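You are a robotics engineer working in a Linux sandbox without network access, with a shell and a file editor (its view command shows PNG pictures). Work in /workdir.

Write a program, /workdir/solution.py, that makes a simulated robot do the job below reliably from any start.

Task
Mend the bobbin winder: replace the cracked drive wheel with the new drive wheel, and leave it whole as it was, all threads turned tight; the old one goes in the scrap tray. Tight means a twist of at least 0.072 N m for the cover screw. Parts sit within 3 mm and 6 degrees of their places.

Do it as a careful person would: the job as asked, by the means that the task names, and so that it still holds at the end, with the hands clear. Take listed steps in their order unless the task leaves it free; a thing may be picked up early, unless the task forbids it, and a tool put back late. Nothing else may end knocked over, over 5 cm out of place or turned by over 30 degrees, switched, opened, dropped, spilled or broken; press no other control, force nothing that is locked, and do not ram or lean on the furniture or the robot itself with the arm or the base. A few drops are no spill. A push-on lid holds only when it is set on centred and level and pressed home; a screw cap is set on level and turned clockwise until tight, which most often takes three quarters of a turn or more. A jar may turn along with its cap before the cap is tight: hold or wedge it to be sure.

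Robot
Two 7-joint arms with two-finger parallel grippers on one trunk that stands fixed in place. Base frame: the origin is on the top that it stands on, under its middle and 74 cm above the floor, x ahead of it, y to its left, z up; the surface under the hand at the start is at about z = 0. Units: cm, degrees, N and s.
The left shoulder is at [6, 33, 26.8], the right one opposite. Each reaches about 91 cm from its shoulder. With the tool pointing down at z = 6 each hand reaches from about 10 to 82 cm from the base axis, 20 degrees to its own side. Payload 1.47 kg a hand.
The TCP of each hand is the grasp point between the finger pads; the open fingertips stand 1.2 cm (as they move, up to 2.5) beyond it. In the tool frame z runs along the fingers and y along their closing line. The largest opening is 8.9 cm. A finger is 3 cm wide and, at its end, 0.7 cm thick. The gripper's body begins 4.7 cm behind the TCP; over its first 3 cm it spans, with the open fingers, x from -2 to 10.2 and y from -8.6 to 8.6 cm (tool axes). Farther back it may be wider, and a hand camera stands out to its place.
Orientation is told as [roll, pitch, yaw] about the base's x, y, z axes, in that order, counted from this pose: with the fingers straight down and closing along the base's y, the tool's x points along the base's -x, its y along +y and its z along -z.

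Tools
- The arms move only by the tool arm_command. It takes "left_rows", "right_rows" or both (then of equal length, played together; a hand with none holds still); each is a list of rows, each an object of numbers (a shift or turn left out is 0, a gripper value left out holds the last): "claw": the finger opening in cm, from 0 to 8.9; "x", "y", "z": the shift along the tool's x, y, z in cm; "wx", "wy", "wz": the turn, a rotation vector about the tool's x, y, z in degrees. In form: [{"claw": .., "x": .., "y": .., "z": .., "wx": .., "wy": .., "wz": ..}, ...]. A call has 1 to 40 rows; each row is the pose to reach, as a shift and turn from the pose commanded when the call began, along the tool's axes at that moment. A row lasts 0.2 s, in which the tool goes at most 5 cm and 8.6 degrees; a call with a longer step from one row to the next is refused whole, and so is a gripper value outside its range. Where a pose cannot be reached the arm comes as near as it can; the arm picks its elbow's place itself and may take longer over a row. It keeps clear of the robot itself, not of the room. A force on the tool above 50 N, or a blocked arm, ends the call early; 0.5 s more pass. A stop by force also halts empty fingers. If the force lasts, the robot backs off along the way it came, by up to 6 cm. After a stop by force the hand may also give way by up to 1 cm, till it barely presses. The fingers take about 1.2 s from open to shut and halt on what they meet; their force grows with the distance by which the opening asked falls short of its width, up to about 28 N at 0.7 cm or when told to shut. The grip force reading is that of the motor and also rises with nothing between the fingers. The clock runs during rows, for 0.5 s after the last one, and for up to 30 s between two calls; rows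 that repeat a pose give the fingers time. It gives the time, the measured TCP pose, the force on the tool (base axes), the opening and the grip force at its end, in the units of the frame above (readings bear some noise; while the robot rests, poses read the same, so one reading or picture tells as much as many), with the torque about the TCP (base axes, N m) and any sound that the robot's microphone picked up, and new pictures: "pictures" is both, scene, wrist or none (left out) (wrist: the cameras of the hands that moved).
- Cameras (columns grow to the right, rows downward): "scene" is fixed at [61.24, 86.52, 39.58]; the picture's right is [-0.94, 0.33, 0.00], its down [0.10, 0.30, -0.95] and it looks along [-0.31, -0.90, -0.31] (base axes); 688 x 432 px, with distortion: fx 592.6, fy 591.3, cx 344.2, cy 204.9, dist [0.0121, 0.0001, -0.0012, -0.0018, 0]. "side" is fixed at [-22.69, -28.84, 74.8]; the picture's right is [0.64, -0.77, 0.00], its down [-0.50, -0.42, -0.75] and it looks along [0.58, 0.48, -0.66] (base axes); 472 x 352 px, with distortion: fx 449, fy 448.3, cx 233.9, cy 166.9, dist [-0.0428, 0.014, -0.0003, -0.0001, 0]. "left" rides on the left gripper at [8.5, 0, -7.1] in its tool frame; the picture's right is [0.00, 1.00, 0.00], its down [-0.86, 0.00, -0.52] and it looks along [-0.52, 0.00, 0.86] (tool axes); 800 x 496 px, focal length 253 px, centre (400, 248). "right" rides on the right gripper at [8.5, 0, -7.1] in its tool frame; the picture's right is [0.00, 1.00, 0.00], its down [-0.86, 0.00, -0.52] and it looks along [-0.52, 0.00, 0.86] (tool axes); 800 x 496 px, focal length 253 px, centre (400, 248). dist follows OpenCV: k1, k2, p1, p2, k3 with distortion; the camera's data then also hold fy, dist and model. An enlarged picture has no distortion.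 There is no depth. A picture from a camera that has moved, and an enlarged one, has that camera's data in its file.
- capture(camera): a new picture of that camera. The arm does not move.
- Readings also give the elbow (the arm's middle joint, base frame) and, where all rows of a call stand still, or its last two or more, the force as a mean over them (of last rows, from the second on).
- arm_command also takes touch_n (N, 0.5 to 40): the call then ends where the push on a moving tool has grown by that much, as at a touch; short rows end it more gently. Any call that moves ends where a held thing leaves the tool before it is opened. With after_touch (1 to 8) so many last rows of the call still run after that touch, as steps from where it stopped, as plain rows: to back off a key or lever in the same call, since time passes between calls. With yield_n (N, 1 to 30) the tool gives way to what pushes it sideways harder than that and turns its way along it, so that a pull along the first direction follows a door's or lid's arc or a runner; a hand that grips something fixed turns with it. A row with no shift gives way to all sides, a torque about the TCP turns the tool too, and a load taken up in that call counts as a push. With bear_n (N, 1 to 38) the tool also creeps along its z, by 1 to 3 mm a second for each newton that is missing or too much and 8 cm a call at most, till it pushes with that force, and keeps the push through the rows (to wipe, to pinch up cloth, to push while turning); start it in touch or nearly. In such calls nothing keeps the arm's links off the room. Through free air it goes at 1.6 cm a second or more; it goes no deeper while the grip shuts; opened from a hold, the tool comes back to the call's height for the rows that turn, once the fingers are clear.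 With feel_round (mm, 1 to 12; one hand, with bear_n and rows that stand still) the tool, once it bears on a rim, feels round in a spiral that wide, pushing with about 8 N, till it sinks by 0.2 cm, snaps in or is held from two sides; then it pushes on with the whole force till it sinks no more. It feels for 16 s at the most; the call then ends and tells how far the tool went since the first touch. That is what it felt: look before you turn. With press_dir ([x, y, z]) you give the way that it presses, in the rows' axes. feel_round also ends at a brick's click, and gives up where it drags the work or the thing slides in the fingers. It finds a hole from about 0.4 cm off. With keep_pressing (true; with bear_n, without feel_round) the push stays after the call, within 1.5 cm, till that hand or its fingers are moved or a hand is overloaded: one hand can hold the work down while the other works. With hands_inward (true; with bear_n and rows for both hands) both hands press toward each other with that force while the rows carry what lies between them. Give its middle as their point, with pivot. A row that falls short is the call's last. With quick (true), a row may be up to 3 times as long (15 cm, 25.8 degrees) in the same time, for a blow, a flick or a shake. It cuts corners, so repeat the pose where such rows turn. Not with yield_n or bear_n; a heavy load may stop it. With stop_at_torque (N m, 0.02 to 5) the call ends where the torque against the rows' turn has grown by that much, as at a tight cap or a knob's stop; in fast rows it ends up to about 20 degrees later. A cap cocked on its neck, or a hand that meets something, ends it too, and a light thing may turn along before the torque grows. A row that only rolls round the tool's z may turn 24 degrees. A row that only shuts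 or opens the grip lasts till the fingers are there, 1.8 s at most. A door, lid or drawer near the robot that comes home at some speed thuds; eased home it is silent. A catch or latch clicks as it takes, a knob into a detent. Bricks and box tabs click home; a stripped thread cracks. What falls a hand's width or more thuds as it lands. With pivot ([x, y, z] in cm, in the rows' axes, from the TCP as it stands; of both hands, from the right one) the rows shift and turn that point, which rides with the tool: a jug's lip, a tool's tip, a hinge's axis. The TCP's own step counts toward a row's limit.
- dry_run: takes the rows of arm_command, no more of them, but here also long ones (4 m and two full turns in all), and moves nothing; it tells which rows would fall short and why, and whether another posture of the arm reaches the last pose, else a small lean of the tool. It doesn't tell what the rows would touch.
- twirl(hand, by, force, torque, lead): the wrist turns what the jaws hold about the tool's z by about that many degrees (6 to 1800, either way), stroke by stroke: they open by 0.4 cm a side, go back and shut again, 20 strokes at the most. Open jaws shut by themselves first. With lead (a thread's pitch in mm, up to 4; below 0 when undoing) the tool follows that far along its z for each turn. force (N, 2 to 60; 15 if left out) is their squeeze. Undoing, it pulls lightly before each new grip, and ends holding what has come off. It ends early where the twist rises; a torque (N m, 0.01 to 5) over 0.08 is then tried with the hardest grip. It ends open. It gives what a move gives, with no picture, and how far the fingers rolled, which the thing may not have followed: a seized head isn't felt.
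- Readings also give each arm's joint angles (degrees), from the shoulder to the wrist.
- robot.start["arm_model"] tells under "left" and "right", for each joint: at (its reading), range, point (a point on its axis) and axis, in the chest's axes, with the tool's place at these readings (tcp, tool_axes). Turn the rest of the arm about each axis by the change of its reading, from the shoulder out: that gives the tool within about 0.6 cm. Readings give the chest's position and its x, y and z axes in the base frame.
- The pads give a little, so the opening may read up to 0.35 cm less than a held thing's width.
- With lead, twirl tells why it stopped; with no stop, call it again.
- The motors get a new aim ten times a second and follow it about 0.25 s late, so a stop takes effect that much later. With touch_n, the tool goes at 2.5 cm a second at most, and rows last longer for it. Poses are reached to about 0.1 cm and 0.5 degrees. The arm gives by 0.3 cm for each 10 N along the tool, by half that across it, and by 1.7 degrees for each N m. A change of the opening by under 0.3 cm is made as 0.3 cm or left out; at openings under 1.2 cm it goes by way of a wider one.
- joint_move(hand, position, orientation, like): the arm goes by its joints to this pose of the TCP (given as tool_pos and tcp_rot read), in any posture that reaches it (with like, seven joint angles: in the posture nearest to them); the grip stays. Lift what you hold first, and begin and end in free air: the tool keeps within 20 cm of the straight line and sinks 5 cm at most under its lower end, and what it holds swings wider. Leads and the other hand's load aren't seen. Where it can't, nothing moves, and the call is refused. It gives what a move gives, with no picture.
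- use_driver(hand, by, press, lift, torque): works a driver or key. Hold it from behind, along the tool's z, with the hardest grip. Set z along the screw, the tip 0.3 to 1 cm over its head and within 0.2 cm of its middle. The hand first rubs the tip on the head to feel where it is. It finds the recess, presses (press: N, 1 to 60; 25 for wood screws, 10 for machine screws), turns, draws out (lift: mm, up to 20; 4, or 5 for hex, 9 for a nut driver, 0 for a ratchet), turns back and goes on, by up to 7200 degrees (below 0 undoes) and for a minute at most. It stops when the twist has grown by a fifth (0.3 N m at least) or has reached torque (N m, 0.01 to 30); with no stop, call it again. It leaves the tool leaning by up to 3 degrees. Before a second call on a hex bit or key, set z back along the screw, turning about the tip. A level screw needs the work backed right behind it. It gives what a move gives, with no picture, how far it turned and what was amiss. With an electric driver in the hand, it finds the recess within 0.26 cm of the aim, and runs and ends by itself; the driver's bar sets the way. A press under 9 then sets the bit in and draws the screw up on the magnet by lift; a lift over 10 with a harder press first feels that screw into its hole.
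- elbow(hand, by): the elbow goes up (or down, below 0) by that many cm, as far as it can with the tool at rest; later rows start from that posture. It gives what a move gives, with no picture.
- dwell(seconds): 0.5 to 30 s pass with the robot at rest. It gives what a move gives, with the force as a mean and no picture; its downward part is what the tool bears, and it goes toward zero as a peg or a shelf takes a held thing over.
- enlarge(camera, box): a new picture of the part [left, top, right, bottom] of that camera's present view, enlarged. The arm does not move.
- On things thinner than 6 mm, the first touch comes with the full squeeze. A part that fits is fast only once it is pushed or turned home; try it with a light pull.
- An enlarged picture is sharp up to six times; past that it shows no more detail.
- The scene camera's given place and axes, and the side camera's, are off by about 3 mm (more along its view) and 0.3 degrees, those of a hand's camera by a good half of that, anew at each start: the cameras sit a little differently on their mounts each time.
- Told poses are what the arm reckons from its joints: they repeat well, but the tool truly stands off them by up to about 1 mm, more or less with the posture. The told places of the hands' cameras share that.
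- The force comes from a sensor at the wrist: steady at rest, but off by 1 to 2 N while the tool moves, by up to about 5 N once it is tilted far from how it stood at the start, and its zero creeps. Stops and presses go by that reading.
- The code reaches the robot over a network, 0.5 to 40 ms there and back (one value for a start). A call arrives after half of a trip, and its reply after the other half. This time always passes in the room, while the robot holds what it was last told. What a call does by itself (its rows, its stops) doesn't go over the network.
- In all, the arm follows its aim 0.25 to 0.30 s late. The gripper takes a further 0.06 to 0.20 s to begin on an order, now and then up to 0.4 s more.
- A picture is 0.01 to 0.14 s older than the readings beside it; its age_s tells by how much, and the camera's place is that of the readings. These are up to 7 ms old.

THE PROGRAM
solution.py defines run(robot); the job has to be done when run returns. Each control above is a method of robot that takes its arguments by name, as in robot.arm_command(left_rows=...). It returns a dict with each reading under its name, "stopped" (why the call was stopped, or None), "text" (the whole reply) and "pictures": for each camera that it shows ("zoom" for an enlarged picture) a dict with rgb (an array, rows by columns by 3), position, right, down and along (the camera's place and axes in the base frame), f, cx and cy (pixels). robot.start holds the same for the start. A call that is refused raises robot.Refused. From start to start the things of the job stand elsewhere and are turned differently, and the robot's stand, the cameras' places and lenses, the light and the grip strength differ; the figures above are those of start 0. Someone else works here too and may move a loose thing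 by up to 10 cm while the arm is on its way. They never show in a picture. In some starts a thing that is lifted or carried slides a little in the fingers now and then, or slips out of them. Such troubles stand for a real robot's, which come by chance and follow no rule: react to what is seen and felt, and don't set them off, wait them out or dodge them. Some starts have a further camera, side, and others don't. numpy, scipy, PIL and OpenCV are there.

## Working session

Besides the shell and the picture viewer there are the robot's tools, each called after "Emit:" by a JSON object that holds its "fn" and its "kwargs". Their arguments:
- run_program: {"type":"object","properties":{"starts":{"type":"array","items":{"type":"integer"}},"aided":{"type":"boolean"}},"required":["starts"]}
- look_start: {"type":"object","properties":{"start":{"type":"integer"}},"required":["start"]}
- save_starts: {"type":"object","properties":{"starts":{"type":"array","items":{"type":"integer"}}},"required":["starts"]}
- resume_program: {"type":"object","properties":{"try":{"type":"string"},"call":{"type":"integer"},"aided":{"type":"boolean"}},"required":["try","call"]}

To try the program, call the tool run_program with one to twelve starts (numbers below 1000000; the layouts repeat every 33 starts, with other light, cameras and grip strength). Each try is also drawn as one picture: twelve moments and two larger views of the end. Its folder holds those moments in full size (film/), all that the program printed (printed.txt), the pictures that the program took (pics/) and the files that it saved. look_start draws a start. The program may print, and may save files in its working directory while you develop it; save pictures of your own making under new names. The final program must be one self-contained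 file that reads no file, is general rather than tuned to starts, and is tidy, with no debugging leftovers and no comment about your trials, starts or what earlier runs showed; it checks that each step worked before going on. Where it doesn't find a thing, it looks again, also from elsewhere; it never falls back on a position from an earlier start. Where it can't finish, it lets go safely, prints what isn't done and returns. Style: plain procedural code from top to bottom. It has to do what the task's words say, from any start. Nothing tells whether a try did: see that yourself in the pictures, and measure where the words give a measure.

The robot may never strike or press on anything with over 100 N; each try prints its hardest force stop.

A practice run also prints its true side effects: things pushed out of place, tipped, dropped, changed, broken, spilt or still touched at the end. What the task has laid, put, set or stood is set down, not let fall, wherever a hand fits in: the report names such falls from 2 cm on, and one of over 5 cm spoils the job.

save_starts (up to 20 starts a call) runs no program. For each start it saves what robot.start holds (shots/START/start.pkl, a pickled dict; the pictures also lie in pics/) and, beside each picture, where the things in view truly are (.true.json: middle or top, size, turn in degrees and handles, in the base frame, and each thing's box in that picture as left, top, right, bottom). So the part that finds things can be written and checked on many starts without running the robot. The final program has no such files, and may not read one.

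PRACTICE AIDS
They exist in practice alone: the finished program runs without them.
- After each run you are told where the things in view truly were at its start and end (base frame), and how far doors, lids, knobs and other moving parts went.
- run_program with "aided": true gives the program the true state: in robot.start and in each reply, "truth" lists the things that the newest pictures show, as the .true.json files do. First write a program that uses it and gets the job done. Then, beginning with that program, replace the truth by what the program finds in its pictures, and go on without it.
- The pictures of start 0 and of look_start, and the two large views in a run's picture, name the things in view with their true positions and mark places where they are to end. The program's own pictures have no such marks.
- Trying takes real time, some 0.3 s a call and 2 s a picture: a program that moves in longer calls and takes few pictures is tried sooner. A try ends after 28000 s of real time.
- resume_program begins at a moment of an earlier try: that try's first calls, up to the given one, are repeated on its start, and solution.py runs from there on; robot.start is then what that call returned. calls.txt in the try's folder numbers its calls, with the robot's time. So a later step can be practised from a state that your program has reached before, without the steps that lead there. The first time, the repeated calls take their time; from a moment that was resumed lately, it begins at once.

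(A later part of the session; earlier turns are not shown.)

```bash
cd /workdir && ls && cat build.sh && wc -l src/*.py dev.py && cat src/p1.py
```

```text
__pycache__
build.sh
cal1.py
cal2.py
cal3.py
cal4.py
cal5.py
cal6.py
cal7.py
cal8.py
camchk.py
cc.py
col.py
dev.py
e1.py
e2.py
ed.py
ex0.py
exp.py
exp1.py
exp2.py
exp3.py
exp4.py
exp5.py
exp6.py
exp6h.py
exp7.py
exp8.py
exp8b.py
exp8h.py
fs.sh
lg.sh
lib0.py
mont.py
mot.py
off.py
off2.py
pics
pk.py
runs
sc.py
shots
solution.py
src
src_028
src_034
st.sh
start0
survey.py
survey.txt
survey2.py
t1.py
t2.py
t3.py
tmp.py
tsurvey.py
v
vis.py
#!/bin/bash
# ./build.sh [dev [extra python]]
cd /workdir; cat src/p1.py src/p2.py src/p3.py src/p4.py > solution.py
if [ -n "$1" ]; then cat dev.py >> solution.py; echo "$2" >> solution.py; fi
python3 -m py_compile solution.py && wc -l solution.py
  274 src/p1.py
  237 src/p2.py
  248 src/p3.py
  676 src/p4.py
   94 dev.py
 1529 total
"""Mend the bobbin winder: take it apart, swap the drive wheel, and put it together again.

The right hand does the work and looks with its own camera before every grasp and every fit.
The left hand holds the winder down while the collar is pulled. Units: cm, degrees, N, N m.
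A pose is a pair of a position and a rotation matrix in the base frame.
"""
import itertools

import cv2
import numpy as np
from scipy.spatial.transform import Rotation

UP = np.array([0.0, 0.0, 1.0])
ZERO = np.zeros(3)
LEVEL = np.eye(3)
DOWN = np.diag([-1.0, 1.0, -1.0])
BASE = {'left': np.array([6.0, 33.0, 0.0]), 'right': np.array([6.0, -33.0, 0.0])}
LENS_PLACE = np.array([8.5, 0.0, -7.1])
LENS_AXES = np.array([[0.0, -0.856, -0.517], [1.0, 0.0, 0.0], [0.0, -0.517, 0.856]])

SPINDLE_TIP = 11.04
SCREWS = {'first screw': 4.4, 'second screw': -4.4}
THREAD, PITCH = 6 * 360, 0.07
SEAT = {'old wheel': 5.82, 'new wheel': 5.82, 'cover': 5.5, 'collar': 8.54, 'bobbin': 9.39, 'driver': 0.5}
HEAD_TIGHT, HEAD_FREE = 8.8, 9.25    # heights of a screw's top
RECESS, SCREW_LENGTH = 0.32, 1.6
PRESS = 0.33                        # how far the screwdriver's tip is aimed under the floor of a recess
POST_TOP, COVER_TOP = 8.12, 8.4
STAND_TOP = 3.98
TRAY_FLOOR = 0.4
TIGHT = 0.15                        # the twist to reach: twice what counts as tight
GOOD_MATCH, FAIR_MATCH = 0.65, 0.45   # shares of a thing's edges that a picture has to show
FIXED = (0, 0, 0, 0, 0, 0)
TRIES = 6
SLIPPED = 'left the tool'           # how the robot tells that the fingers have lost a thing
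LOOKOUTS = [(0, 32), (50, 32), (-35, 32), (25, 48), (75, 36, -40), (10, 24)]
NUDGES = [ZERO, (0.5, 0, 0), (-0.5, 0, 0), (0, 0.5, 0), (0, -0.5, 0)]

now = {}                # the newest readings, and the robot itself
aim = {}                # the pose last commanded to each hand
where = {}              # for each thing, what it rests on or is held by, and its pose on that
views = []              # the first wide pictures of the table
unwound = dict.fromkeys(SCREWS, 0)      # how far each screw is turned out
mount = np.zeros(6)     # how the right camera sits off its told place: shift, then turn
mount_slack = np.full(6, 0.2)


class Mishap(Exception):
    """A step did not work out."""


# ---------------------------------------------------------------- geometry

def unit(v):
    return v / np.linalg.norm(v, axis=-1, keepdims=True)


def turn(vector):
    return Rotation.from_rotvec(vector, degrees=True).as_matrix()


def rotvec(matrix):
    return Rotation.from_matrix(matrix).as_rotvec(degrees=True)


def spin(angle):
    return turn([0, 0, angle])


def wrap(angle):
    return (angle + 180) % 360 - 180


def heading(v):
    return np.degrees(np.arctan2(v[1], v[0]))


def span(a, b):
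    """Distance between two points, seen from above."""
    return float(np.hypot(a[0] - b[0], a[1] - b[1]))


def at_height(p, z):
    return np.array([p[0], p[1], z], float)


def attitude(yaw, lean=0.0):
    """Tool axes with the fingers down, leaned about their closing line."""
    return spin(yaw) @ turn([0, lean, 0]) @ DOWN


def yaw_of(axes):
    return heading(axes[:, 1]) - 90


def fingertip(width):
    """How far the fingertips stand beyond the TCP at this opening."""
    return np.sqrt(5.5 ** 2 - (width / 2 - 0.9) ** 2) - 3.0


def compose(a, b):
    return a[0] + a[1] @ b[0], a[1] @ b[1]


def inverse(a):
    return -a[0] @ a[1], a[1].T


def raised(pose, by):
    return pose[0] + by * UP, pose[1]


def tool_pose(hand='right'):
    axes = Rotation.from_euler('xyz', now[hand + '_tcp_rot'], degrees=True).as_matrix() @ DOWN
    return np.array(now[hand + '_tool_pos'], float), axes


def pose_of(name, changes=()):
    """A thing's pose in the base frame, with trial changes to it and to what it rests on."""
    if name in ('table', 'hand'):
        return tool_pose() if name == 'hand' else (ZERO, LEVEL)
    support, at, axes = where[name]
    if name in changes:
        at, axes = at + changes[name][:3], turn(changes[name][3:]) @ axes
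    return compose(pose_of(support, changes), (at, axes))


def attach(name, support, pose=None):
    """Note that a thing now rests on this support, at this pose in the base frame."""
    where[name] = (support, *compose(inverse(pose_of(support)), pose or pose_of(name)))


def family(name):
    """A thing and all that rests on it."""
    return [name] + [member for other in where if where[other][0] == name for member in family(other)]


def in_hand():
    return next((name for name in where if where[name][0] == 'hand'), None)


# ---------------------------------------------------------------- shapes of the things

def lathe(at, axes, profile, rings=(), sides=()):
    """A round solid; rings (r, z, points) and sides (r, z0, z1, points) are its visible edges."""
    return dict(at=at, axes=axes, profile=np.array(profile, float), rings=rings, sides=sides)


def block(at, axes, low, high, edges=False):
    return dict(at=at, axes=axes, low=np.array(low, float), high=np.array(high, float), edges=edges)


def bobbin(at, axes):
    profile = [(1.283, 0), (1.283, 0.14), (1.177, 0.141), (1.177, 1.069), (1.283, 1.07), (1.283, 1.16)]
    rings = [(1.283, 0.14, 40), (1.283, 1.07, 40), (1.283, 1.161, 50), (0.314, 1.161, 20)]
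    return [lathe(at, axes, profile, rings)]


def collar(at, axes):
    profile = [(1.511, 0.02), (1.511, 0.826), (1.465, 0.889)]
    rings = [(1.511, 0.02, 50), (1.511, 0.826, 50), (1.465, 0.89, 30), (0.305, 0.89, 24)]
    return [lathe(at, axes, profile, rings, [(1.511, 0.2, 0.7, 3)])]


def wheel(at, axes):
    profile = [(2, 0), (2.2, 0.2), (2.2, 0.7), (2, 0.9), (0.9, 0.911), (0.9, 2), (0.8, 2.1)]
    rings = [(2.2, 0.2, 50), (2.2, 0.7, 30), (1.712, 0.912, 60), (0.8, 2.101, 20), (0.433, 2.101, 24)]
    return [lathe(at, axes, profile, rings, [(0.9, 1.1, 1.9, 4)])]


def cover(at, axes):
    return [block(at, axes, [-5.41, -2.9, 0], [5.41, 2.9, 2.9], True),
            lathe(at, axes, [(0.48, 2.8), (0.48, 2.9)], [(0.48, 2.901, 16)])]


def screw(at, axes):
    """A screw's head, with its origin in the middle of the top face."""
    rings = [(0.44, -0.09, 26), (0.345, 0.001, 22), (0.28, 0.001, 22)]
    return [lathe(at, axes, [(0.44, -0.38), (0.44, -0.09), (0.345, 0)], rings, [(0.44, -0.35, -0.12, 4)])]


def driver(at, axes):
    """The screwdriver, with its origin at the tip."""
    profile = [(0.06, 0), (0.24, 0.35), (0.24, 1.1), (0.3, 1.413), (0.3, 6.969), (0.59, 6.97),
               (1.257, 7.471), (1.257, 14.1), (1.1, 14.45)]
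    rings = [(0.3, 1.413, 30), (1.257, 7.471, 50), (1.103, 14.451, 50)]
    return [lathe(at, axes, profile, rings, [(0.3, 1.6, 6, 20), (1.292, 7.9, 13.7, 14)])]


def stand(at, axes):
    """The screwdriver's stand, with its origin on the table under the screwdriver's hole."""
    holes = [lathe(at + x * axes[:, 0], axes, [(r, 3.9), (r, STAND_TOP)], [(r, STAND_TOP + 0.001, 24)])
             for x, r in ((0, 0.376), (-3.5, 0.312), (-6, 0.312))]
    return [block(at, axes, [-7.49, -2.48, 0], [2.5, 2.48, STAND_TOP], True), *holes]


def winder(at, axes):
    """The bare winder's works, with the origin on the table under the spindle."""
    spindle = lathe(at, axes, [(0.415, 5.5), (0.415, 8.51), (0.283, 8.56), (0.283, 10.94), (0.183, SPINDLE_TIP)],
                    [(0.283, 10.94, 24), (0.183, SPINDLE_TIP + 0.001, 16), (0.415, 8.51, 16)], [(0.283, 8.8, 10.7, 10)])
    posts = [lathe(at + x * axes[:, 0], axes, [(0.55, 5.5), (0.55, 8.02), (0.45, POST_TOP)],
                   [(0.245, POST_TOP + 0.001, 20), (0.55, 8.02, 20)], [(0.55, 6, 7.8, 4)]) for x in SCREWS.values()]
    pinion = lathe(at + 2.755 * axes[:, 0], axes, [(0.495, 5.5), (0.495, 6.8), (0.355, 6.96)], [(0.355, 6.961, 14)])
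    return [spindle, *posts, pinion]


def body(at, axes):
    """The winder's body: a box whose rounded top edges show as outlines against the table."""
    rims = [lathe(at + axes @ start, axes @ turn(swing), [(0.5, 0), (0.5, length)], sides=[(0.5, 1, length - 1, n)])
            for start, swing, length, n in (([-6.5, 5.5, 5], [0, 90, 0], 19, 24), ([-6.5, -5.5, 5], [0, 90, 0], 19, 24),
                                            ([-6.5, 5.5, 5], [90, 0, 0], 11, 12), ([12.5, 5.5, 5], [90, 0, 0], 11, 12))]
    return [*rims, block(at, axes, [-7, -6, 0], [13, 6, 5]), block(at, axes, [-6.5, -5.5, 0], [12.5, 5.5, 5.49])]


def fingers(at, axes):
    half, tip = now['right_width'] / 2, fingertip(now['right_width']) + 0.05
    return [block(at, axes, [-1.55, half - 0.05, -5], [1.55, half + 1.3, tip]),
            block(at, axes, [-1.55, -half - 1.3, -5], [1.55, 0.05 - half, tip])]


SHAPE = {'bobbin': bobbin, 'collar': collar, 'old wheel': wheel, 'new wheel': wheel, 'cover': cover,
         'first screw': screw, 'second screw': screw, 'driver': driver, 'stand': stand,
         'winder': winder, 'body': body}

# How each thing looks from above: patches of (colour, height, middle, half size, from, to), where
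# from and to bound the distance from the rectangle of that half size.
ROUND = (0, 0)
SIGNS = {
    'winder': [('cream', 5.5, (3, 0), (10, 6), -1.6, -0.3), ('table', 5.5, (3, 0), (10, 6), 0.4, 2),
               ('red', 5.6, (10.2, 3), ROUND, -1, 1.4)],
    'tray': [('red', 1.6, ROUND, (5.5, 4.5), -2.5, 0), ('not red', 1.6, ROUND, (5.5, 4.5), 0.4, 1.5),
             ('table', 1.6, ROUND, (5.5, 4.5), 0.4, 2.5)],
    'stand': [('yellow', 15, ROUND, ROUND, -1, 1.1), ('yellow', 8.3, ROUND, ROUND, -1, 1.1),
              ('wood', STAND_TOP, (-2.5, 0), (5, 2.5), -3, 0),
              ('table', STAND_TOP, (-2.5, 0), (5, 2.5), 0.4, 2)],
    'leaflet': [('table', 0, (0, -1.5), (21, 1.4), -2, 0), ('not table', 0, (0, 1.5), (21, 1.4), -2, 0),
                ('not table', 0, (0, 9.6), (21, 9.6), -10, 0), ('table', 0, (0, 9.6), (21, 9.6), 0, 3)],
    'new wheel': [('dark', 0.7, ROUND, ROUND, 1.7, 2.2), ('not table', 0.9, ROUND, ROUND, -1, 2),
                  ('not dark', 1.3, ROUND, ROUND, -1, 1.4), ('table', 0.6, ROUND, ROUND, 2.6, 3.4)],
    'old wheel': [('wood', 0.8, ROUND, ROUND, 1.7, 2.2), ('not red', 1.3, ROUND, ROUND, -1, 1.4),
                  ('not wood', 0.6, ROUND, ROUND, 2.6, 3.4)],
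    'cover': [('grey', 2.9, ROUND, (5.4, 2.9), -2, 0), ('not grey', 2.9, ROUND, (5.4, 2.9), 0.2, 1),
              ('table', 2.9, ROUND, (5.4, 2.9), 1, 2.5)],
    'driver': [('yellow', 1.3, ROUND, (3.5, 1.1), -2, 0), ('not yellow', 1.3, ROUND, (3.7, 1.3), 0.3, 1.2)],
    'collar': [('blue', 0.8, ROUND, ROUND, 0.5, 1.5), ('not blue', 0.6, ROUND, ROUND, 1.8, 2.5)],
    'bobbin': [('not table', 1.1, ROUND, ROUND, 0.4, 1.25), ('not blue', 1.1, ROUND, ROUND, -1, 1.25),
               ('table', 0.7, ROUND, ROUND, 1.7, 2.5)],
}
HEADINGS = {'winder': range(0, 360, 4), 'tray': range(0, 180, 6), 'stand': range(0, 360, 8),
            'leaflet': range(0, 360, 3), 'cover': range(0, 180, 4), 'driver': range(0, 180, 4)}


# The room that each thing takes: boxes of (middle, half size, height).
BULK = {
    'winder': [((3, 0), (10, 6), 5.5), (ROUND, (0.3, 0.3), SPINDLE_TIP), (ROUND, (5, 0.6), 8.2)],
    'body': [((10.2, 3), (0.4, 0.4), 11), ((10.2, -3), (1, 1), 9.5)],
    'cover': [(ROUND, (5.4, 2.9), 3.4)],
    'collar': [(ROUND, (1.4, 1.4), 0.9)],
    'bobbin': [(ROUND, (1.2, 1.2), 1.2)],
    'old wheel': [(ROUND, (2, 2), 2.1)],
    'new wheel': [(ROUND, (2, 2), 2.1)],
    'driver': [(ROUND, (1.3, 1.3), 14.6)],
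    'stand': [((-2.5, 0), (5, 2.5), STAND_TOP), ((-2.5, 0), (7.5, 1.5), 0.7)],
    'tray': [(ROUND, (5.5, 4.5), 2.2)],
    'leaflet': [((0, 9.65), (21, 9.65), 26.5)],
    'wall': [((0, 50), (200, 50), 200)],
}

# How each thing is held: its width, the fingertips' height over its foot, and the opening beforehand.
GRIP = {'bobbin': (2.56, 0.22, 4.6), 'collar': (3.0, 0.16, 4.8), 'cover': (5.8, 1.0, 8.0),
        'old wheel': (1.8, 1.1, 3.4), 'new wheel': (1.8, 1.1, 3.4), 'driver': (2.6, 9.8, 5.0),
        'first screw': (0.88, -0.3, 2.0), 'second screw': (0.88, -0.3, 2.0)}
```

```bash
cd /workdir && cat src/p3.py
```

```text
# ---------------------------------------------------------------- room for the hands

def hand_points(opening):
    """Points all over the fingers, and points all over the rest of a hand, in the tool frame."""
    def fill(*boxes):
        lines = [[np.linspace(a, b, int((b - a) / 1.5) + 2) for a, b in box] for box in boxes]
        return np.vstack([np.stack(np.meshgrid(*axes), -1).reshape(-1, 3) for axes in lines])
    y = opening / 2
    return (fill([(-1.5, 1.5), (-y - 0.9, y + 0.9), (-1, fingertip(opening))],
                 [(-2, 2), (-y - 3.5, y + 3.5), (-4.7, -2)]),
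            fill([(-2.5, 2.5), (-7, 7), (-7.7, -4.7)], [(2, 10.2), (-3, 3), (-9, -4.7)],
                 [(-5.5, 5.5), (-5.5, 5.5), (-9.4, -8)], [(-5.5, 5.5), (-5.5, 5.5), (-25, -24)]))


def room(points, but=()):
    """How far each point is from the things on the table, the named ones left out."""
    least = np.full(points.shape[:-1], 99.0)
    for name in where:
        if name in BULK and name not in but and name != in_hand():
            at, axes = pose_of(name)
            local = (points - at) @ axes
            for middle, half, height in BULK[name]:
                over = local[..., 2] - height
                if name == 'leaflet':
                    over = np.maximum(over, 0.5 * local[..., 2] - 0.866 * local[..., 1])
                least = np.minimum(least, np.maximum(box_distance(local, middle, half), over))
    return least


def carried(points, poses):
    return np.array([at + points @ axes.T for at, axes in poses])


def has_room(pose, opening, working_on):
    """Whether a hand fits at this pose; its fingers may come close to what they work on."""
    tips, body = (carried(points, [pose]) for points in hand_points(opening))
    near = [name for name in family(working_on) if name != 'body']
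    return room(tips, near).min() > 0.3 and min(room(body).min(), body[..., 2].min()) > 0.8


def free_spots(radius):
    """Empty places on the table for a thing of this radius, the handiest first."""
    spindle = pose_of('winder')[0]
    places = grid(spindle, 44, 1.0)
    green = plan(views, 'table', places)
    for name in where:
        if where[name][0] == 'table' and name in GRIP:
            green[np.linalg.norm(places - pose_of(name)[0], axis=-1) < 4] = 1
    margin = np.minimum(cv2.distanceTransform(np.uint8(green > 0.4), cv2.DIST_L2, 5), room(places)) - radius
    out = np.linalg.norm(places - BASE['right'], axis=-1)
    cost = (np.linalg.norm(places - spindle, axis=-1) + 3 * np.maximum(7 - margin, 0)
            + 3 * np.maximum(np.abs(out - 40) - 13, 0) + 3 * np.maximum(24 - np.linalg.norm(places, axis=-1), 0)
            + 3 * np.maximum(30 - np.linalg.norm(places - BASE['left'], axis=-1), 0))
    spots = []
    for k in np.argsort(cost, axis=None):
        spot = places.reshape(-1, 3)[k]
        if margin.flat[k] > 2.5 and all(span(spot, other) > 6 for other in spots):
            spots.append(spot)
            if len(spots) == 4:
                break
    return spots


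# ---------------------------------------------------------------- moving the hands

def call(control, **arguments):
    try:
        now.update(getattr(now['robot'], control)(**arguments))
    except now['robot'].Refused as reason:
        raise Mishap(f'the robot refuses: {reason}') from None


def force(hand='right'):
    return np.array(now[hand + '_ft_force'], float)


def steps(start, poses, shift=4.8, swing=8.4):
    """The poses, with more between them so that no step is too long."""
    out = []
    for at, axes in poses:
        line, w = at - start[0], rotvec(start[1].T @ axes)
        n = int(np.ceil(max(1, np.linalg.norm(line) / shift, np.linalg.norm(w) / swing)))
        out += [(start[0] + line * k / n, start[1] @ turn(w * k / n)) for k in range(1, n + 1)]
        start = at, axes
    return out


def as_rows(hand, poses, claw=None):
    rows, w = [], ZERO
    for pose in poses:
        shift, axes = compose(inverse(aim[hand]), pose)
        short = rotvec(axes)
        w = min(short, short - 360 * unit(short + 1e-12), key=lambda v: np.linalg.norm(v - w))
        rows.append(dict(zip(('x', 'y', 'z', 'wx', 'wy', 'wz'), np.round(np.r_[shift, w], 4).tolist())))
        if claw is not None:
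            rows[-1]['claw'] = float(claw)
    return rows


def reachable(*legs):
    """Whether the arms can follow these legs one after another; each is a hand and its poses."""
    stages = [dict(aim)]
    for hand, poses in legs:
        stages += [{**stages[-1], hand: pose} for pose in poses]
    rows = {hand + '_rows': as_rows(hand, [stage[hand] for stage in stages[1:]]) for hand, _ in legs}
    try:
        return 'every row is in reach' in now['robot'].dry_run(**rows)['text']
    except now['robot'].Refused:
        return False


def play(hand, poses, claw=None, **options):
    """Move a hand through the poses. Returns why it was stopped, if it was."""
    for k in range(0, len(poses), 40):
        part = poses[k:k + 40]
        call('arm_command', **{hand + '_rows': as_rows(hand, part, claw)}, **options)
        stopped = now['stopped']
        if not stopped and 'bear_n' not in options and np.linalg.norm(tool_pose(hand)[0] - part[-1][0]) > 1.6:
            stopped = 'the arm fell short'
        follow_aim(hand, part, stopped, 'bear_n' in options)
        name = in_hand()
        if name and hand == 'right' and (now['right_width'] < GRIP[name][0] - 0.7 or SLIPPED in str(stopped)):
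            attach(name, 'table', (at_height(tool_pose()[0], 0), LEVEL))
            raise Mishap(f'the {name} slipped out of the fingers')
        if stopped:
            return stopped
    return None


def follow_aim(hand, poses, stopped, pressed):
    """Keep track of the commanded pose, from which the next rows will count."""
    at, axes = tool_pose(hand)
    if stopped:
        line = steps(aim[hand], poses, 0.05, 0.5)
        poses = [min(line, key=lambda p: np.linalg.norm(p[0] - at) + 4 * np.linalg.norm(p[1] - axes))]
    off, twist = at - poses[-1][0], rotvec(poses[-1][1].T @ axes)
    if pressed:
        share = 1.0
    elif np.linalg.norm(force(hand)) > 2.5 and not stopped:
        share = 0.0
    elif np.linalg.norm(off) > 0.25 or np.linalg.norm(twist) > 1.2:
        share = 1.0
    else:
        share = 0.0 if stopped else 0.25
    aim[hand] = poses[-1][0] + share * off, poses[-1][1] @ turn(share * twist)


def move(pose, hand='right', shift=4.8, **options):
    """Move a hand along a straight line."""
    return play(hand, steps(aim[hand], [pose], shift), **options)


def set_claw(opening, hand='right'):
    play(hand, [aim[hand]], opening)


def roll_at(hand, at, yaw):
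    """The wrist's roll: 0 when the camera faces away from the arm's base."""
    return wrap(yaw - heading(at - BASE[hand]) - 180)


def present_roll(hand):
    joint = now[hand + '_joint angles'][6] * (1 if hand == 'left' else -1)
    return joint + wrap(roll_at(hand, aim[hand][0], yaw_of(aim[hand][1])) - joint)


def route(hand, goal, then=()):
    """A way to the goal, round the arm's base and just high enough to clear everything.

    Gives None where the arm could not follow that way, and then these further poses.
    """
    def polar(at, axes):
        return np.r_[heading(at - BASE[hand]), span(at, BASE[hand]), roll_at(hand, at, yaw_of(axes)),
                     rotvec(spin(-yaw_of(axes)) @ axes @ DOWN)]
    first, last = polar(*aim[hand]), polar(*goal)
    first[2] = present_roll(hand)
    knots = [first, last]
    if abs(last[2] - first[2]) > 30 or span(aim[hand][0], goal[0]) > 12:
        knots[1:1] = [np.r_[knot[0], 24, knot[2:]] for knot in knots if knot[1] < 22]
    arc = [first]
    for a, b in zip(knots, knots[1:]):
        d = b - a
        n = max(1, np.hypot(np.radians(d[0]) * max(a[1], b[1]), d[1]) / 5.5,
                np.hypot(d[0] + d[2], np.linalg.norm(d[3:])) / 20)
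        arc += list(np.linspace(a, b, int(np.ceil(n)) + 1)[1:])
    arc = [(BASE[hand] + spin(v[0])[:, 0] * v[1], spin(v[0] + v[2] + 180) @ turn(v[3:]) @ DOWN) for v in arc]
    points = np.vstack(hand_points(now[hand + '_width']))
    if hand == 'right' and in_hand():
        at, axes = tool_pose()
        points = np.vstack([points, (outlines([in_hand()], at)[0][::3] - at) @ axes, where[in_hand()][1]])
    ends = aim[hand][0][2], goal[0][2]
    for lowest in np.arange(min(ends), max(*ends, 44) + 1):
        way = [raised(pose, z) for pose, z in zip(arc, np.linspace(*np.maximum(ends, lowest), len(arc)))]
        if room(carried(points, steps(way[0], way, 2.5, 20))).min() > (2.0 if len(way) > 2 else 0.8):
            rise, descent = [way[0]] * 2 * bool(lowest > ends[0]), [way[-1], goal] * bool(lowest > ends[1])
            way = rise + way[1:] + descent
            return way if reachable((hand, way + list(then))) else None
    return None


def travel(goals, hand='right', claw=None):
    """Take a hand through free air to the first of these poses that it can reach."""
    for goal in goals:
        way = route(hand, goal)
        if way:
            stopped = play(hand, steps(aim[hand], way, 6, 21), claw, quick=True)
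            if stopped:
                raise Mishap(f'the {hand} hand was stopped on its way: {stopped}')
            if now[hand + '_elbow'][2] < 46 and goal[0][2] > 7:
                call('elbow', hand=hand, by=30)
            return goal
    raise Mishap(f'the {hand} hand cannot get there')


def make_reachable(pose):
    """Lower the right elbow until the hand can go straight on to this pose."""
    for _ in range(6):
        if reachable(('right', [pose])):
            return
        if now['right_elbow'][2] > 38:
            call('elbow', hand='right', by=-4)
    raise Mishap('the right arm cannot reach down there')


def stances(at, leans=(0,), yaws=range(0, 360, 20)):
    """Pairs of yaw and lean for the right hand at a place, the easiest first."""
    def effort(stance):
        roll = roll_at('right', at, stance[0])
        return abs(roll) + 0.6 * abs(roll - present_roll('right')) + 25 * abs(stance[1])
    return sorted(((yaw, lean) for yaw in yaws for lean in leans if abs(roll_at('right', at, yaw)) < 165), key=effort)


def pick(options, complaint):
    """The first of the options; after each mishap in this step, the next one, as far as they go."""
    first = list(itertools.islice(options, now['mishaps'] + 1))
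    if not first:
        raise Mishap(complaint)
    return first[-1]


def choose(options, goal, opening, working_on, rise):
    """An option whose goal has room for the right hand and can be reached from above."""
    poses = ((option, goal(*option)) for option in options)
    return pick((option for option, pose in poses
                 if has_room(pose, opening, working_on) and route('right', raised(pose, rise), [pose])),
                f'the hand cannot get at the {working_on}')
```

```bash
cd /workdir && cat src/p2.py; cat dev.py
```

```text
# ---------------------------------------------------------------- finding things by colour

def camera(picture, change=0):
    """The camera of a picture; the right one is corrected by what is known of its mount."""
    offset = (mount + change) * (picture['hand'] == 'right')
    u, _, vt = np.linalg.svd(np.column_stack([picture['right'], picture['down'], picture['along']]))
    axes = u @ vt
    return dict(eye=picture['position'] + axes @ offset[:3], axes=axes @ turn(offset[3:]), f=picture['f'],
                middle=np.array([picture['cx'], picture['cy']]) - 0.5, size=picture['rgb'].shape[1::-1])


def project(cam, points):
    d = (points - cam['eye']) @ cam['axes']
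    return cam['middle'] + cam['f'] * d[..., :2] / np.maximum(d[..., 2:], 1e-3)


def sample(image, pixels, border=cv2.BORDER_REPLICATE):
    flat = np.clip(pixels, -9, 9999).astype(np.float32).reshape(len(pixels), -1, 2)
    values = cv2.remap(image, flat, None, cv2.INTER_LINEAR, borderMode=border)
    return values.reshape(pixels.shape[:-1] + image.shape[2:])


def colours(picture):
    """How much each pixel is of each named colour, judged against the green of the table."""
    if 'colours' not in picture:
        r, g, b = np.log(cv2.GaussianBlur(picture['rgb'].astype(np.float32), (0, 0), 0.8) + 3).transpose(2, 0, 1)
        u, v = r - g, b - g
        counts, us, vs = np.histogram2d(u[g > 3.5], v[g > 3.5], 40, [[-0.44, -0.04]] * 2)
        counts = cv2.GaussianBlur(counts, (0, 0), 1.5)
        peaks = (counts == cv2.dilate(counts, np.ones((7, 7)))) * counts
        i, j = np.unravel_index((peaks * us[:-1, None] ** 4 * vs[:-1] ** 2).argmax(), counts.shape)
        u, v = u - np.float32(us[i] + 0.005), v - np.float32(vs[j] + 0.005)
        off = np.hypot(u, v)
        light = g - (np.median(g[off < 0.04]) if (off < 0.04).any() else np.median(g))

        def above(x, limit, soft):
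            return np.clip((x - limit) / soft + 0.5, 0, 1)
        picture['colours'] = {
            'table': above(-off, -0.085, 0.06),
            'dark': above(-light, 0.45, 0.4) * above(-u, -0.4, 0.1),
            'cream': above(-np.hypot(u - 0.2, v - 0.04), -0.1, 0.06) * above(light, -0.1, 0.3),
            'grey': above(-np.hypot(u - 0.12, v - 0.17), -0.11, 0.06),
            'red': above(u, 0.5, 0.2) * above(v, -0.16, 0.1),
            'wood': above(u, 0.34, 0.1) * above(-v, 0.05, 0.08) * above(v, -0.65, 0.2),
            'yellow': above(-v, 0.35, 0.2) * above(-u, -0.5, 0.1),
            'blue': above(v - u, 0.45, 0.2)}
    return picture['colours']


def grid(middle, reach, step):
    """Places on the table within a square around the middle."""
    line = np.arange(-round(reach / step), round(reach / step) + 1) * step
    x, y = np.meshgrid(middle[0] + line, middle[1] + line, indexing='ij')
    return np.dstack([x, y, 0 * x])


def plan(pictures, kind, places):
    """How much each place shows a colour in any of the pictures, or with 'not', in none."""
    found = np.max([sample(colours(picture)[kind.split()[-1]], project(camera(picture), places), cv2.BORDER_CONSTANT)
                    for picture in pictures], axis=0)
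    return 1 - found if kind.startswith('not') else found


def box_distance(local, middle, half):
    d = np.abs(local[..., :2] - middle) - half
    return np.linalg.norm(np.maximum(d, 0), axis=-1) + np.minimum(d.max(-1), 0)


def search(pictures, name, middle, reach, floor=0.0):
    """The best match of a thing's colour patches near the middle, as (score, pose)."""
    size = max(np.hypot(*np.abs(mid) + half) + far for _, _, mid, half, _, far in SIGNS[name])
    step = float(np.clip(size / 26, 0.2, 1.0))
    places, stamp = grid(middle, reach + size, step), grid(ROUND, size, step)
    maps = [plan(pictures, kind, places + (floor + z) * UP) for kind, z, *_ in SIGNS[name]]
    near = np.hypot(places[..., 0] - middle[0], places[..., 1] - middle[1]) < reach
    best = -1.0, None
    for yaw in HEADINGS.get(name, [0]):
        score = near.astype(np.float32)
        for found, (_, _, mid, half, inner, outer) in zip(maps, SIGNS[name]):
            d = box_distance(stamp @ spin(yaw), mid, half)
            patch = np.clip(np.minimum(d - inner, outer - d) / step + 0.5, 0, 1).astype(np.float32)
            score *= cv2.filter2D(found, -1, patch / patch.sum())
        k = np.unravel_index(score.argmax(), score.shape)
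        if score[k] > best[0]:
            best = float(score[k]), (places[k] + floor * UP, spin(yaw))
    return best


# ---------------------------------------------------------------- measuring things by their edges

def outline(solid, eye):
    """Points on a solid's edges, with the edges' directions."""
    points, along = [np.zeros((0, 3))], [np.zeros((0, 3))]
    for r, z, n in solid.get('rings', ()):
        a = np.linspace(0, 2 * np.pi, n, endpoint=False)
        points.append(np.c_[r * np.cos(a), r * np.sin(a), np.full(n, z)])
        along.append(np.c_[-np.sin(a), np.cos(a), np.zeros(n)])
    ex, ey, _ = (eye - solid['at']) @ solid['axes']
    for r, z0, z1, n in solid.get('sides', ()):
        for side in (-1, 1):
            a = np.arctan2(ey, ex) + side * np.arccos(r / max(r, np.hypot(ex, ey)))
            points.append(np.c_[np.full(n, r * np.cos(a)), np.full(n, r * np.sin(a)), np.linspace(z0, z1, n)])
            along.append(np.tile(UP, (n, 1)))
    if solid.get('edges'):
        (x0, y0, z0), (x1, y1, z1) = solid['low'], solid['high']
        corners = [(x0, y0), (x1, y0), (x1, y1), (x0, y1)]
        for i, corner in enumerate(corners):
            for a, b, n in (((*corners[i - 1], z1), (*corner, z1), 30 if i % 2 else 24),
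                            ((*corners[i - 1], z0), (*corner, z0), 14), ((*corner, z0), (*corner, z1), 5)):
                points.append(np.linspace(a, b, n + 2)[1:-1])
                along.append(np.tile(unit(np.subtract(b, a)), (n, 1)))
    return solid['at'] + np.vstack(points) @ solid['axes'].T, np.vstack(along) @ solid['axes'].T


def outlines(names, eye, changes=()):
    """The edge points of these things, with their directions and the name of the thing for each."""
    parts = [(*outline(solid, eye), name)
             for name in names if name in SHAPE for solid in SHAPE[name](*pose_of(name, changes))]
    points, along, owners = zip(*parts)
    return np.vstack(points), np.vstack(along), np.repeat(owners, [len(part) for part in points])


def inside(solid, points):
    q = (points - solid['at']) @ solid['axes']
    if 'profile' in solid:
        r, z = solid['profile'].T
        return np.hypot(q[..., 0], q[..., 1]) < np.interp(q[..., 2], z, r, 0, 0) - 0.004
    return np.all((q > solid['low'] + 0.004) & (q < solid['high'] - 0.004), axis=-1)


def visible(solids, points, cam):
    depths = np.r_[np.arange(0.03, 1, 0.04), np.arange(1, 4, 0.08), np.arange(4, 18, 0.25)]
    rays = points[:, None] + unit(cam['eye'] - points)[:, None] * depths[:, None]
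    pixels = project(cam, points)
    clear = np.all((pixels > 4) & (pixels < np.array(cam['size']) - 5), axis=1)
    for solid in solids:
        clear[clear] = ~inside(solid, rays[clear]).any(1)
    return clear


def tone(picture):
    """The smoothed picture, with its dark parts brought up. Also notes how grainy it is."""
    if 'tone' not in picture:
        smooth = cv2.GaussianBlur(np.sqrt(picture['rgb'].astype(np.float32) / 255 + 0.01), (0, 0), 0.9)
        picture['tone'] = smooth
        picture['grain'] = float(np.median(np.linalg.norm(smooth[2::5, ::5] - smooth[:-2:5, ::5], axis=-1)) / 2)
    return picture['tone']


def nearest_edges(picture, pixels, tangents, reach):
    """For each pixel, how far across its edge the picture has one, and how clear that one is."""
    normals = tangents @ [[0, 1], [-1, 0]]
    d = np.arange(-reach - 1, reach + 1.01, 0.5)
    line = pixels[:, None, None] + d[:, None, None] * normals[:, None, None]
    values = sample(tone(picture), line + np.array([[-2], [0], [2]]) * tangents[:, None, None]).mean(2)
    d, slope = d[3:-3], np.linalg.norm(values[:, 4:] - values[:, :-4], axis=-1) / 2
    before, here, after = slope[:, :-2], slope[:, 1:-1], slope[:, 2:]
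    peak = (here >= before) & (here > after)
    k = np.arange(len(pixels)), np.argmax(peak * np.sqrt(here) * np.exp(-0.8 * (d / reach) ** 2), axis=1)
    shift = 0.25 * (after[k] - before[k]) / (np.abs(2 * here[k] - before[k] - after[k]) + 1e-9)
    clearness = peak[k] * np.clip((here[k] - picture['grain']) / 0.016, 0, 1) ** 2
    return d[k[1]] + np.clip(shift, -0.25, 0.25), clearness, normals


def motions(name, points, owners, cam, changes):
    """How the edge points move, as the camera sees them, with each of a thing's six freedoms."""
    if name == 'mount':
        origin, frame, share = cam['eye'], cam['axes'], -1
    else:
        origin, frame = pose_of(name, changes)[0], pose_of(where[name][0], changes)[1]
        share = np.isin(owners, family(name))[:, None]
    return ([share * axis + 0 * points for axis in frame.T]
            + [share * np.cross(np.radians(axis), points - origin) for axis in frame.T])


def fit(pictures, slacks, start=ZERO, reaches=(0.35, 0.2, 0.12, 0.07, 0.04)):
    """Adjust the poses of things until their edges lie on those of the pictures.

    slacks tells for each thing how far it may be off in shift and turn; start is a first shift for
    the first of them. Returns the changes, and for each thing the share of its edges that was found.
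    """
    names = [name for name in slacks if name != 'mount']
    prior = (np.concatenate(list(slacks.values())) + 1e-4) ** -2
    x = np.r_[start, np.zeros(len(prior) - 3)]
    changes = dict(zip(slacks, x.reshape(-1, 6)))
    for reach in reaches:
        solids = [solid for name in where if name in SHAPE for solid in SHAPE[name](*pose_of(name, changes))]
        rows = []
        for picture in pictures:
            cam = camera(picture, changes.get('mount', 0))
            points, along, owners = outlines(names, cam['eye'], changes)
            clear = visible(solids + picture['fingers'], points, cam)
            if clear.sum() < 10:
                return changes, dict.fromkeys(names + ['all'], 0.0)
            points, along, owners = points[clear], along[clear], owners[clear]
            pixels = project(cam, points)
            tangents = unit(project(cam, points + 0.01 * along) - pixels + 1e-9)
            window = max(3, round(reach * cam['f'] / np.linalg.norm(points.mean(0) - cam['eye'])))
            gap, weight, normals = nearest_edges(picture, pixels, tangents, window)
            moves = np.array([move for name in slacks for move in motions(name, points, owners, cam, changes)])
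            slopes = ((project(cam, points + 1e-3 * moves) - pixels) * normals).sum(-1).T / 1e-3
            rows.append((slopes, gap, weight, owners))
        slopes, gaps, weights, owners = map(np.concatenate, zip(*rows))
        step = 0 * x
        for scale in np.geomspace(window, max(0.8, window / 5), 6):
            w = weights / (1 + ((gaps - slopes @ step) / scale) ** 2) ** 2 / (4 * scale ** 2)
            step = np.linalg.solve(slopes.T @ (slopes * w[:, None]) + np.diag(prior), slopes.T @ (w * gaps) - prior * x)
        x += step
    found = (weights > 0.03) & (np.abs(gaps - slopes @ step) < 1.5)
    shares = {name: found[owners == name].sum() / max(12, np.sum(owners == name)) for name in names}
    return changes, dict(shares, all=found.sum() / max(40, len(found)))


def best_shift(picture, name, shifts, changes=()):
    """The shift that lays a small thing's edges best on the picture's, and by what factor it stands out."""
    cam = camera(picture)
    points, along, _ = outlines([name], cam['eye'], changes)
    clear = visible(SHAPE[name](*pose_of(name, changes)), points, cam)
    if clear.sum() < 10:
        raise Mishap(f'the {name} is out of sight')
    points, along = points[clear], along[clear]
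    across = unit(project(cam, points + 0.01 * along) - project(cam, points)) @ [[0, 1], [-1, 0]]
    pixels = project(cam, points + shifts[:, None])
    slopes = np.linalg.norm(sample(tone(picture), pixels + across) - sample(tone(picture), pixels - across), axis=-1)
    scores = np.sqrt(slopes).mean(1)
    return shifts[scores.argmax()], scores.max() / np.median(scores)


def adopt(changes):
    for name, change in changes.items():
        if name == 'mount':
            mount[:] += change
        else:
            support, at, axes = where[name]
            where[name] = support, at + change[:3], turn(change[3:]) @ axes




# ================================================================ development layer
import pickle as _pk, time as _time, traceback as _tb
np.set_printoptions(precision=2, suppress=True, linewidth=220)
_log = open('log.txt', 'w'); _n = [0]; _calls = [0]
def L(*a):
    print('%6.1f #%d' % (now.get('time_s', 0), _calls[0]), *a, file=_log); _log.flush()
def _truth(names=None):
    return [(t['name'][-9:], t.get('centre'), t['yaw'], t.get('tilt')) for t in now.get('truth') or [] if 'centre' in t and (not names or any(n in t['name'] for n in names))]
_call = call
def call(control, **a):
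    _call(control, **a); _calls[0] += 1
    if control == 'arm_command':
        h = 'left' if 'left_rows' in a else 'right'
        extra = [l for l in now['text'].split('\n') if not l.startswith(('left', 'right', 'chest', 'time', 'stopped', 'taken'))]
        L('   ', h[0], len(a[h + '_rows']), {k: v for k, v in a.items() if 'rows' not in k and k != 'press_dir'} or '', now[h + '_tool_pos'], now[h + '_tcp_rot'], 'F', now[h + '_ft_force'], 'T', now[h + '_wrist_torque'][2], 'w', now[h + '_width'], 'el', round(now[h + '_elbow'][2]), 'J7', round(now[h + '_joint angles'][6]),
          ('held', pose_of(in_hand())[0]) if in_hand() else '', (now['stopped'] or '').replace('the force on the tool changed by as much as was asked; the commanded', 'TOUCH#').split('#')[0][:150], extra or '')
    elif control == 'elbow': L('    elbow', now[a['hand'] + '_elbow'])
_follow = follow_aim
def follow_aim(hand, poses, stopped, pressed):
    at, axes = tool_pose(hand); _follow(hand, poses, stopped, pressed)
    if not stopped and (np.linalg.norm(at - poses[-1][0]) > .15 and np.linalg.norm(force(hand)) < 2.5): L('        OFF', at - poses[-1][0], rotvec(poses[-1][1].T @ axes))
_reach = reachable
class _Robot:
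    def __init__(s, r): s.r = r; s.last = ''
    def __getattr__(s, k): return getattr(s.r, k)
    def dry_run(s, **a):
        try: out = s.r.dry_run(**a); s.last = out['text']; return out
        except s.r.Refused as e: s.last = 'REFUSED ' + str(e); raise
def reachable(*legs):
    ok = _reach(*legs); _calls[0] += 1
    if not ok:
        t = ' '.join(now['robot'].last.split()); t = t[t.find('('):][:90] if '(' in t else t[:150]
        L('      unreachable', [(h[0], len(p)) for h, p in legs], legs[0][1][-1][0], round(yaw_of(legs[0][1][-1][1])), t)
    return ok
def _store(p, tag):
    if 'id' not in p:
        _n[0] += 1; p['id'] = '%03d_%s' % (_n[0], tag.replace(' ', '_'))
        q = {k: v for k, v in p.items() if k not in ('tone', 'colours', 'rgb')}
        q.update(png=cv2.imencode('.png', p['rgb'])[1], where=dict(where), mount=mount.copy(), state={k: v for k, v in now.items() if k.startswith(('right', 'left'))}, truth=now.get('truth'))
        _pk.dump(q, open(p['id'] + '.pkl', 'wb'))
    return p['id']
_fit = fit
def fit(pictures, slacks, *a, **k):
    ids = [_store(p, list(slacks)[0]) for p in pictures]
    c, s = _fit(pictures, slacks, *a, **k)
    L('  fit', ids[-1], *(a or ''), {n: round(float(v), 2) for n, v in s.items()}, *[(n, v[:6 if np.abs(v[3:]).max() > .01 else 3]) for n, v in c.items() if np.abs(v).max() > .02])
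    _pk.dump((slacks, c), open(ids[-1] + '.fit%d' % (slacks[list(slacks)[0]][2] > .5), 'wb'))
    return c, s
_search = search
def search(pictures, name, *a, **k):
    ids = [_store(p, 'wide') for p in pictures]; s, pose = _search(pictures, name, *a, **k)
    L('  search', name, ids[-1], round(s, 2), pose[0], round(heading(pose[1][:, 0]))); return s, pose
_measure = measure
def measure(name, **k):
    ok = _measure(name, **k)
    L('  measured', name, ok, pose_of(name)[0], round(heading(pose_of(name)[1][:, 0]), 1), [round(float(where[s][1][2]), 2) for s in SCREWS], _truth(['cover', 'collar', 'bobbin', 'wheel'] if name == 'winder' else [name.split()[-1]])); return ok
_stp = screws_to_posts
def screws_to_posts():
    ways, offs, q = _stp(); L('  POSTS', *ways, *offs[:, :2], q, [t[3] for t in _truth(['cover screw'])]); return ways, offs, q
_bs = best_shift
def best_shift(picture, name, *a):
    _store(picture, name); r = _bs(picture, name, *a)
    if np.ptp(a[0][:, 2]) > 0: L('  HEAD', name, r[0], round(r[1], 2), _truth(['cover screw']))
    return r
_attempt = attempt
_marks = []
def attempt(*step):
    L('STEP', step[0], step[1].__name__, step[2:]); _marks.append(round(now['time_s']))
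    if STOP_AT and len(_marks) > STOP_AT: raise Mishap('(dev stop)')
    _pk.dump(dict(where=dict(where), mount=mount.copy(), aim=dict(aim), step=len(_marks) - 1), open('step%02d.state' % (len(_marks) - 1), 'wb'))
    return _attempt(*step)
_recover = recover
def recover():
    L('MISHAP', _tb.format_exc().splitlines()[-1])
    now['robot'].capture(camera='scene'); _calls[0] += 1
    now['truth'] = now['robot'].capture(camera='right').get('truth'); _calls[0] += 1
    L('   truth', _truth()); print('  t', now['time_s'], 'step', len(_marks) - 1); _recover()
_run = run
def run(robot):
    t0 = _time.process_time()
    try: _run(_Robot(robot))
    except Exception: L(_tb.format_exc()); print(_tb.format_exc()[-500:])
    L('END', _marks); print('t', now['time_s'], 'cpu', round(_time.process_time() - t0))
STOP_AT = 0
def resume(folder, step):
    global STEPS
    import glob
    st = _pk.load(open('/workdir/runs/%s/step%02d.state' % (folder, step), 'rb'))
    where.update({k.replace('pins', 'body'): v for k, v in st['where'].items()}); mount[:] = st['mount']; aim.update(st['aim']); mount_slack[:] = 0
    for f in sorted(glob.glob('/workdir/runs/%s/00[1-5]_wide.pkl' % folder)):
        p = _pk.load(open(f, 'rb')); p['rgb'] = cv2.imdecode(p['png'], 1); views.append(p)
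    _marks.extend([0] * step); STEPS = STEPS[step:]
```

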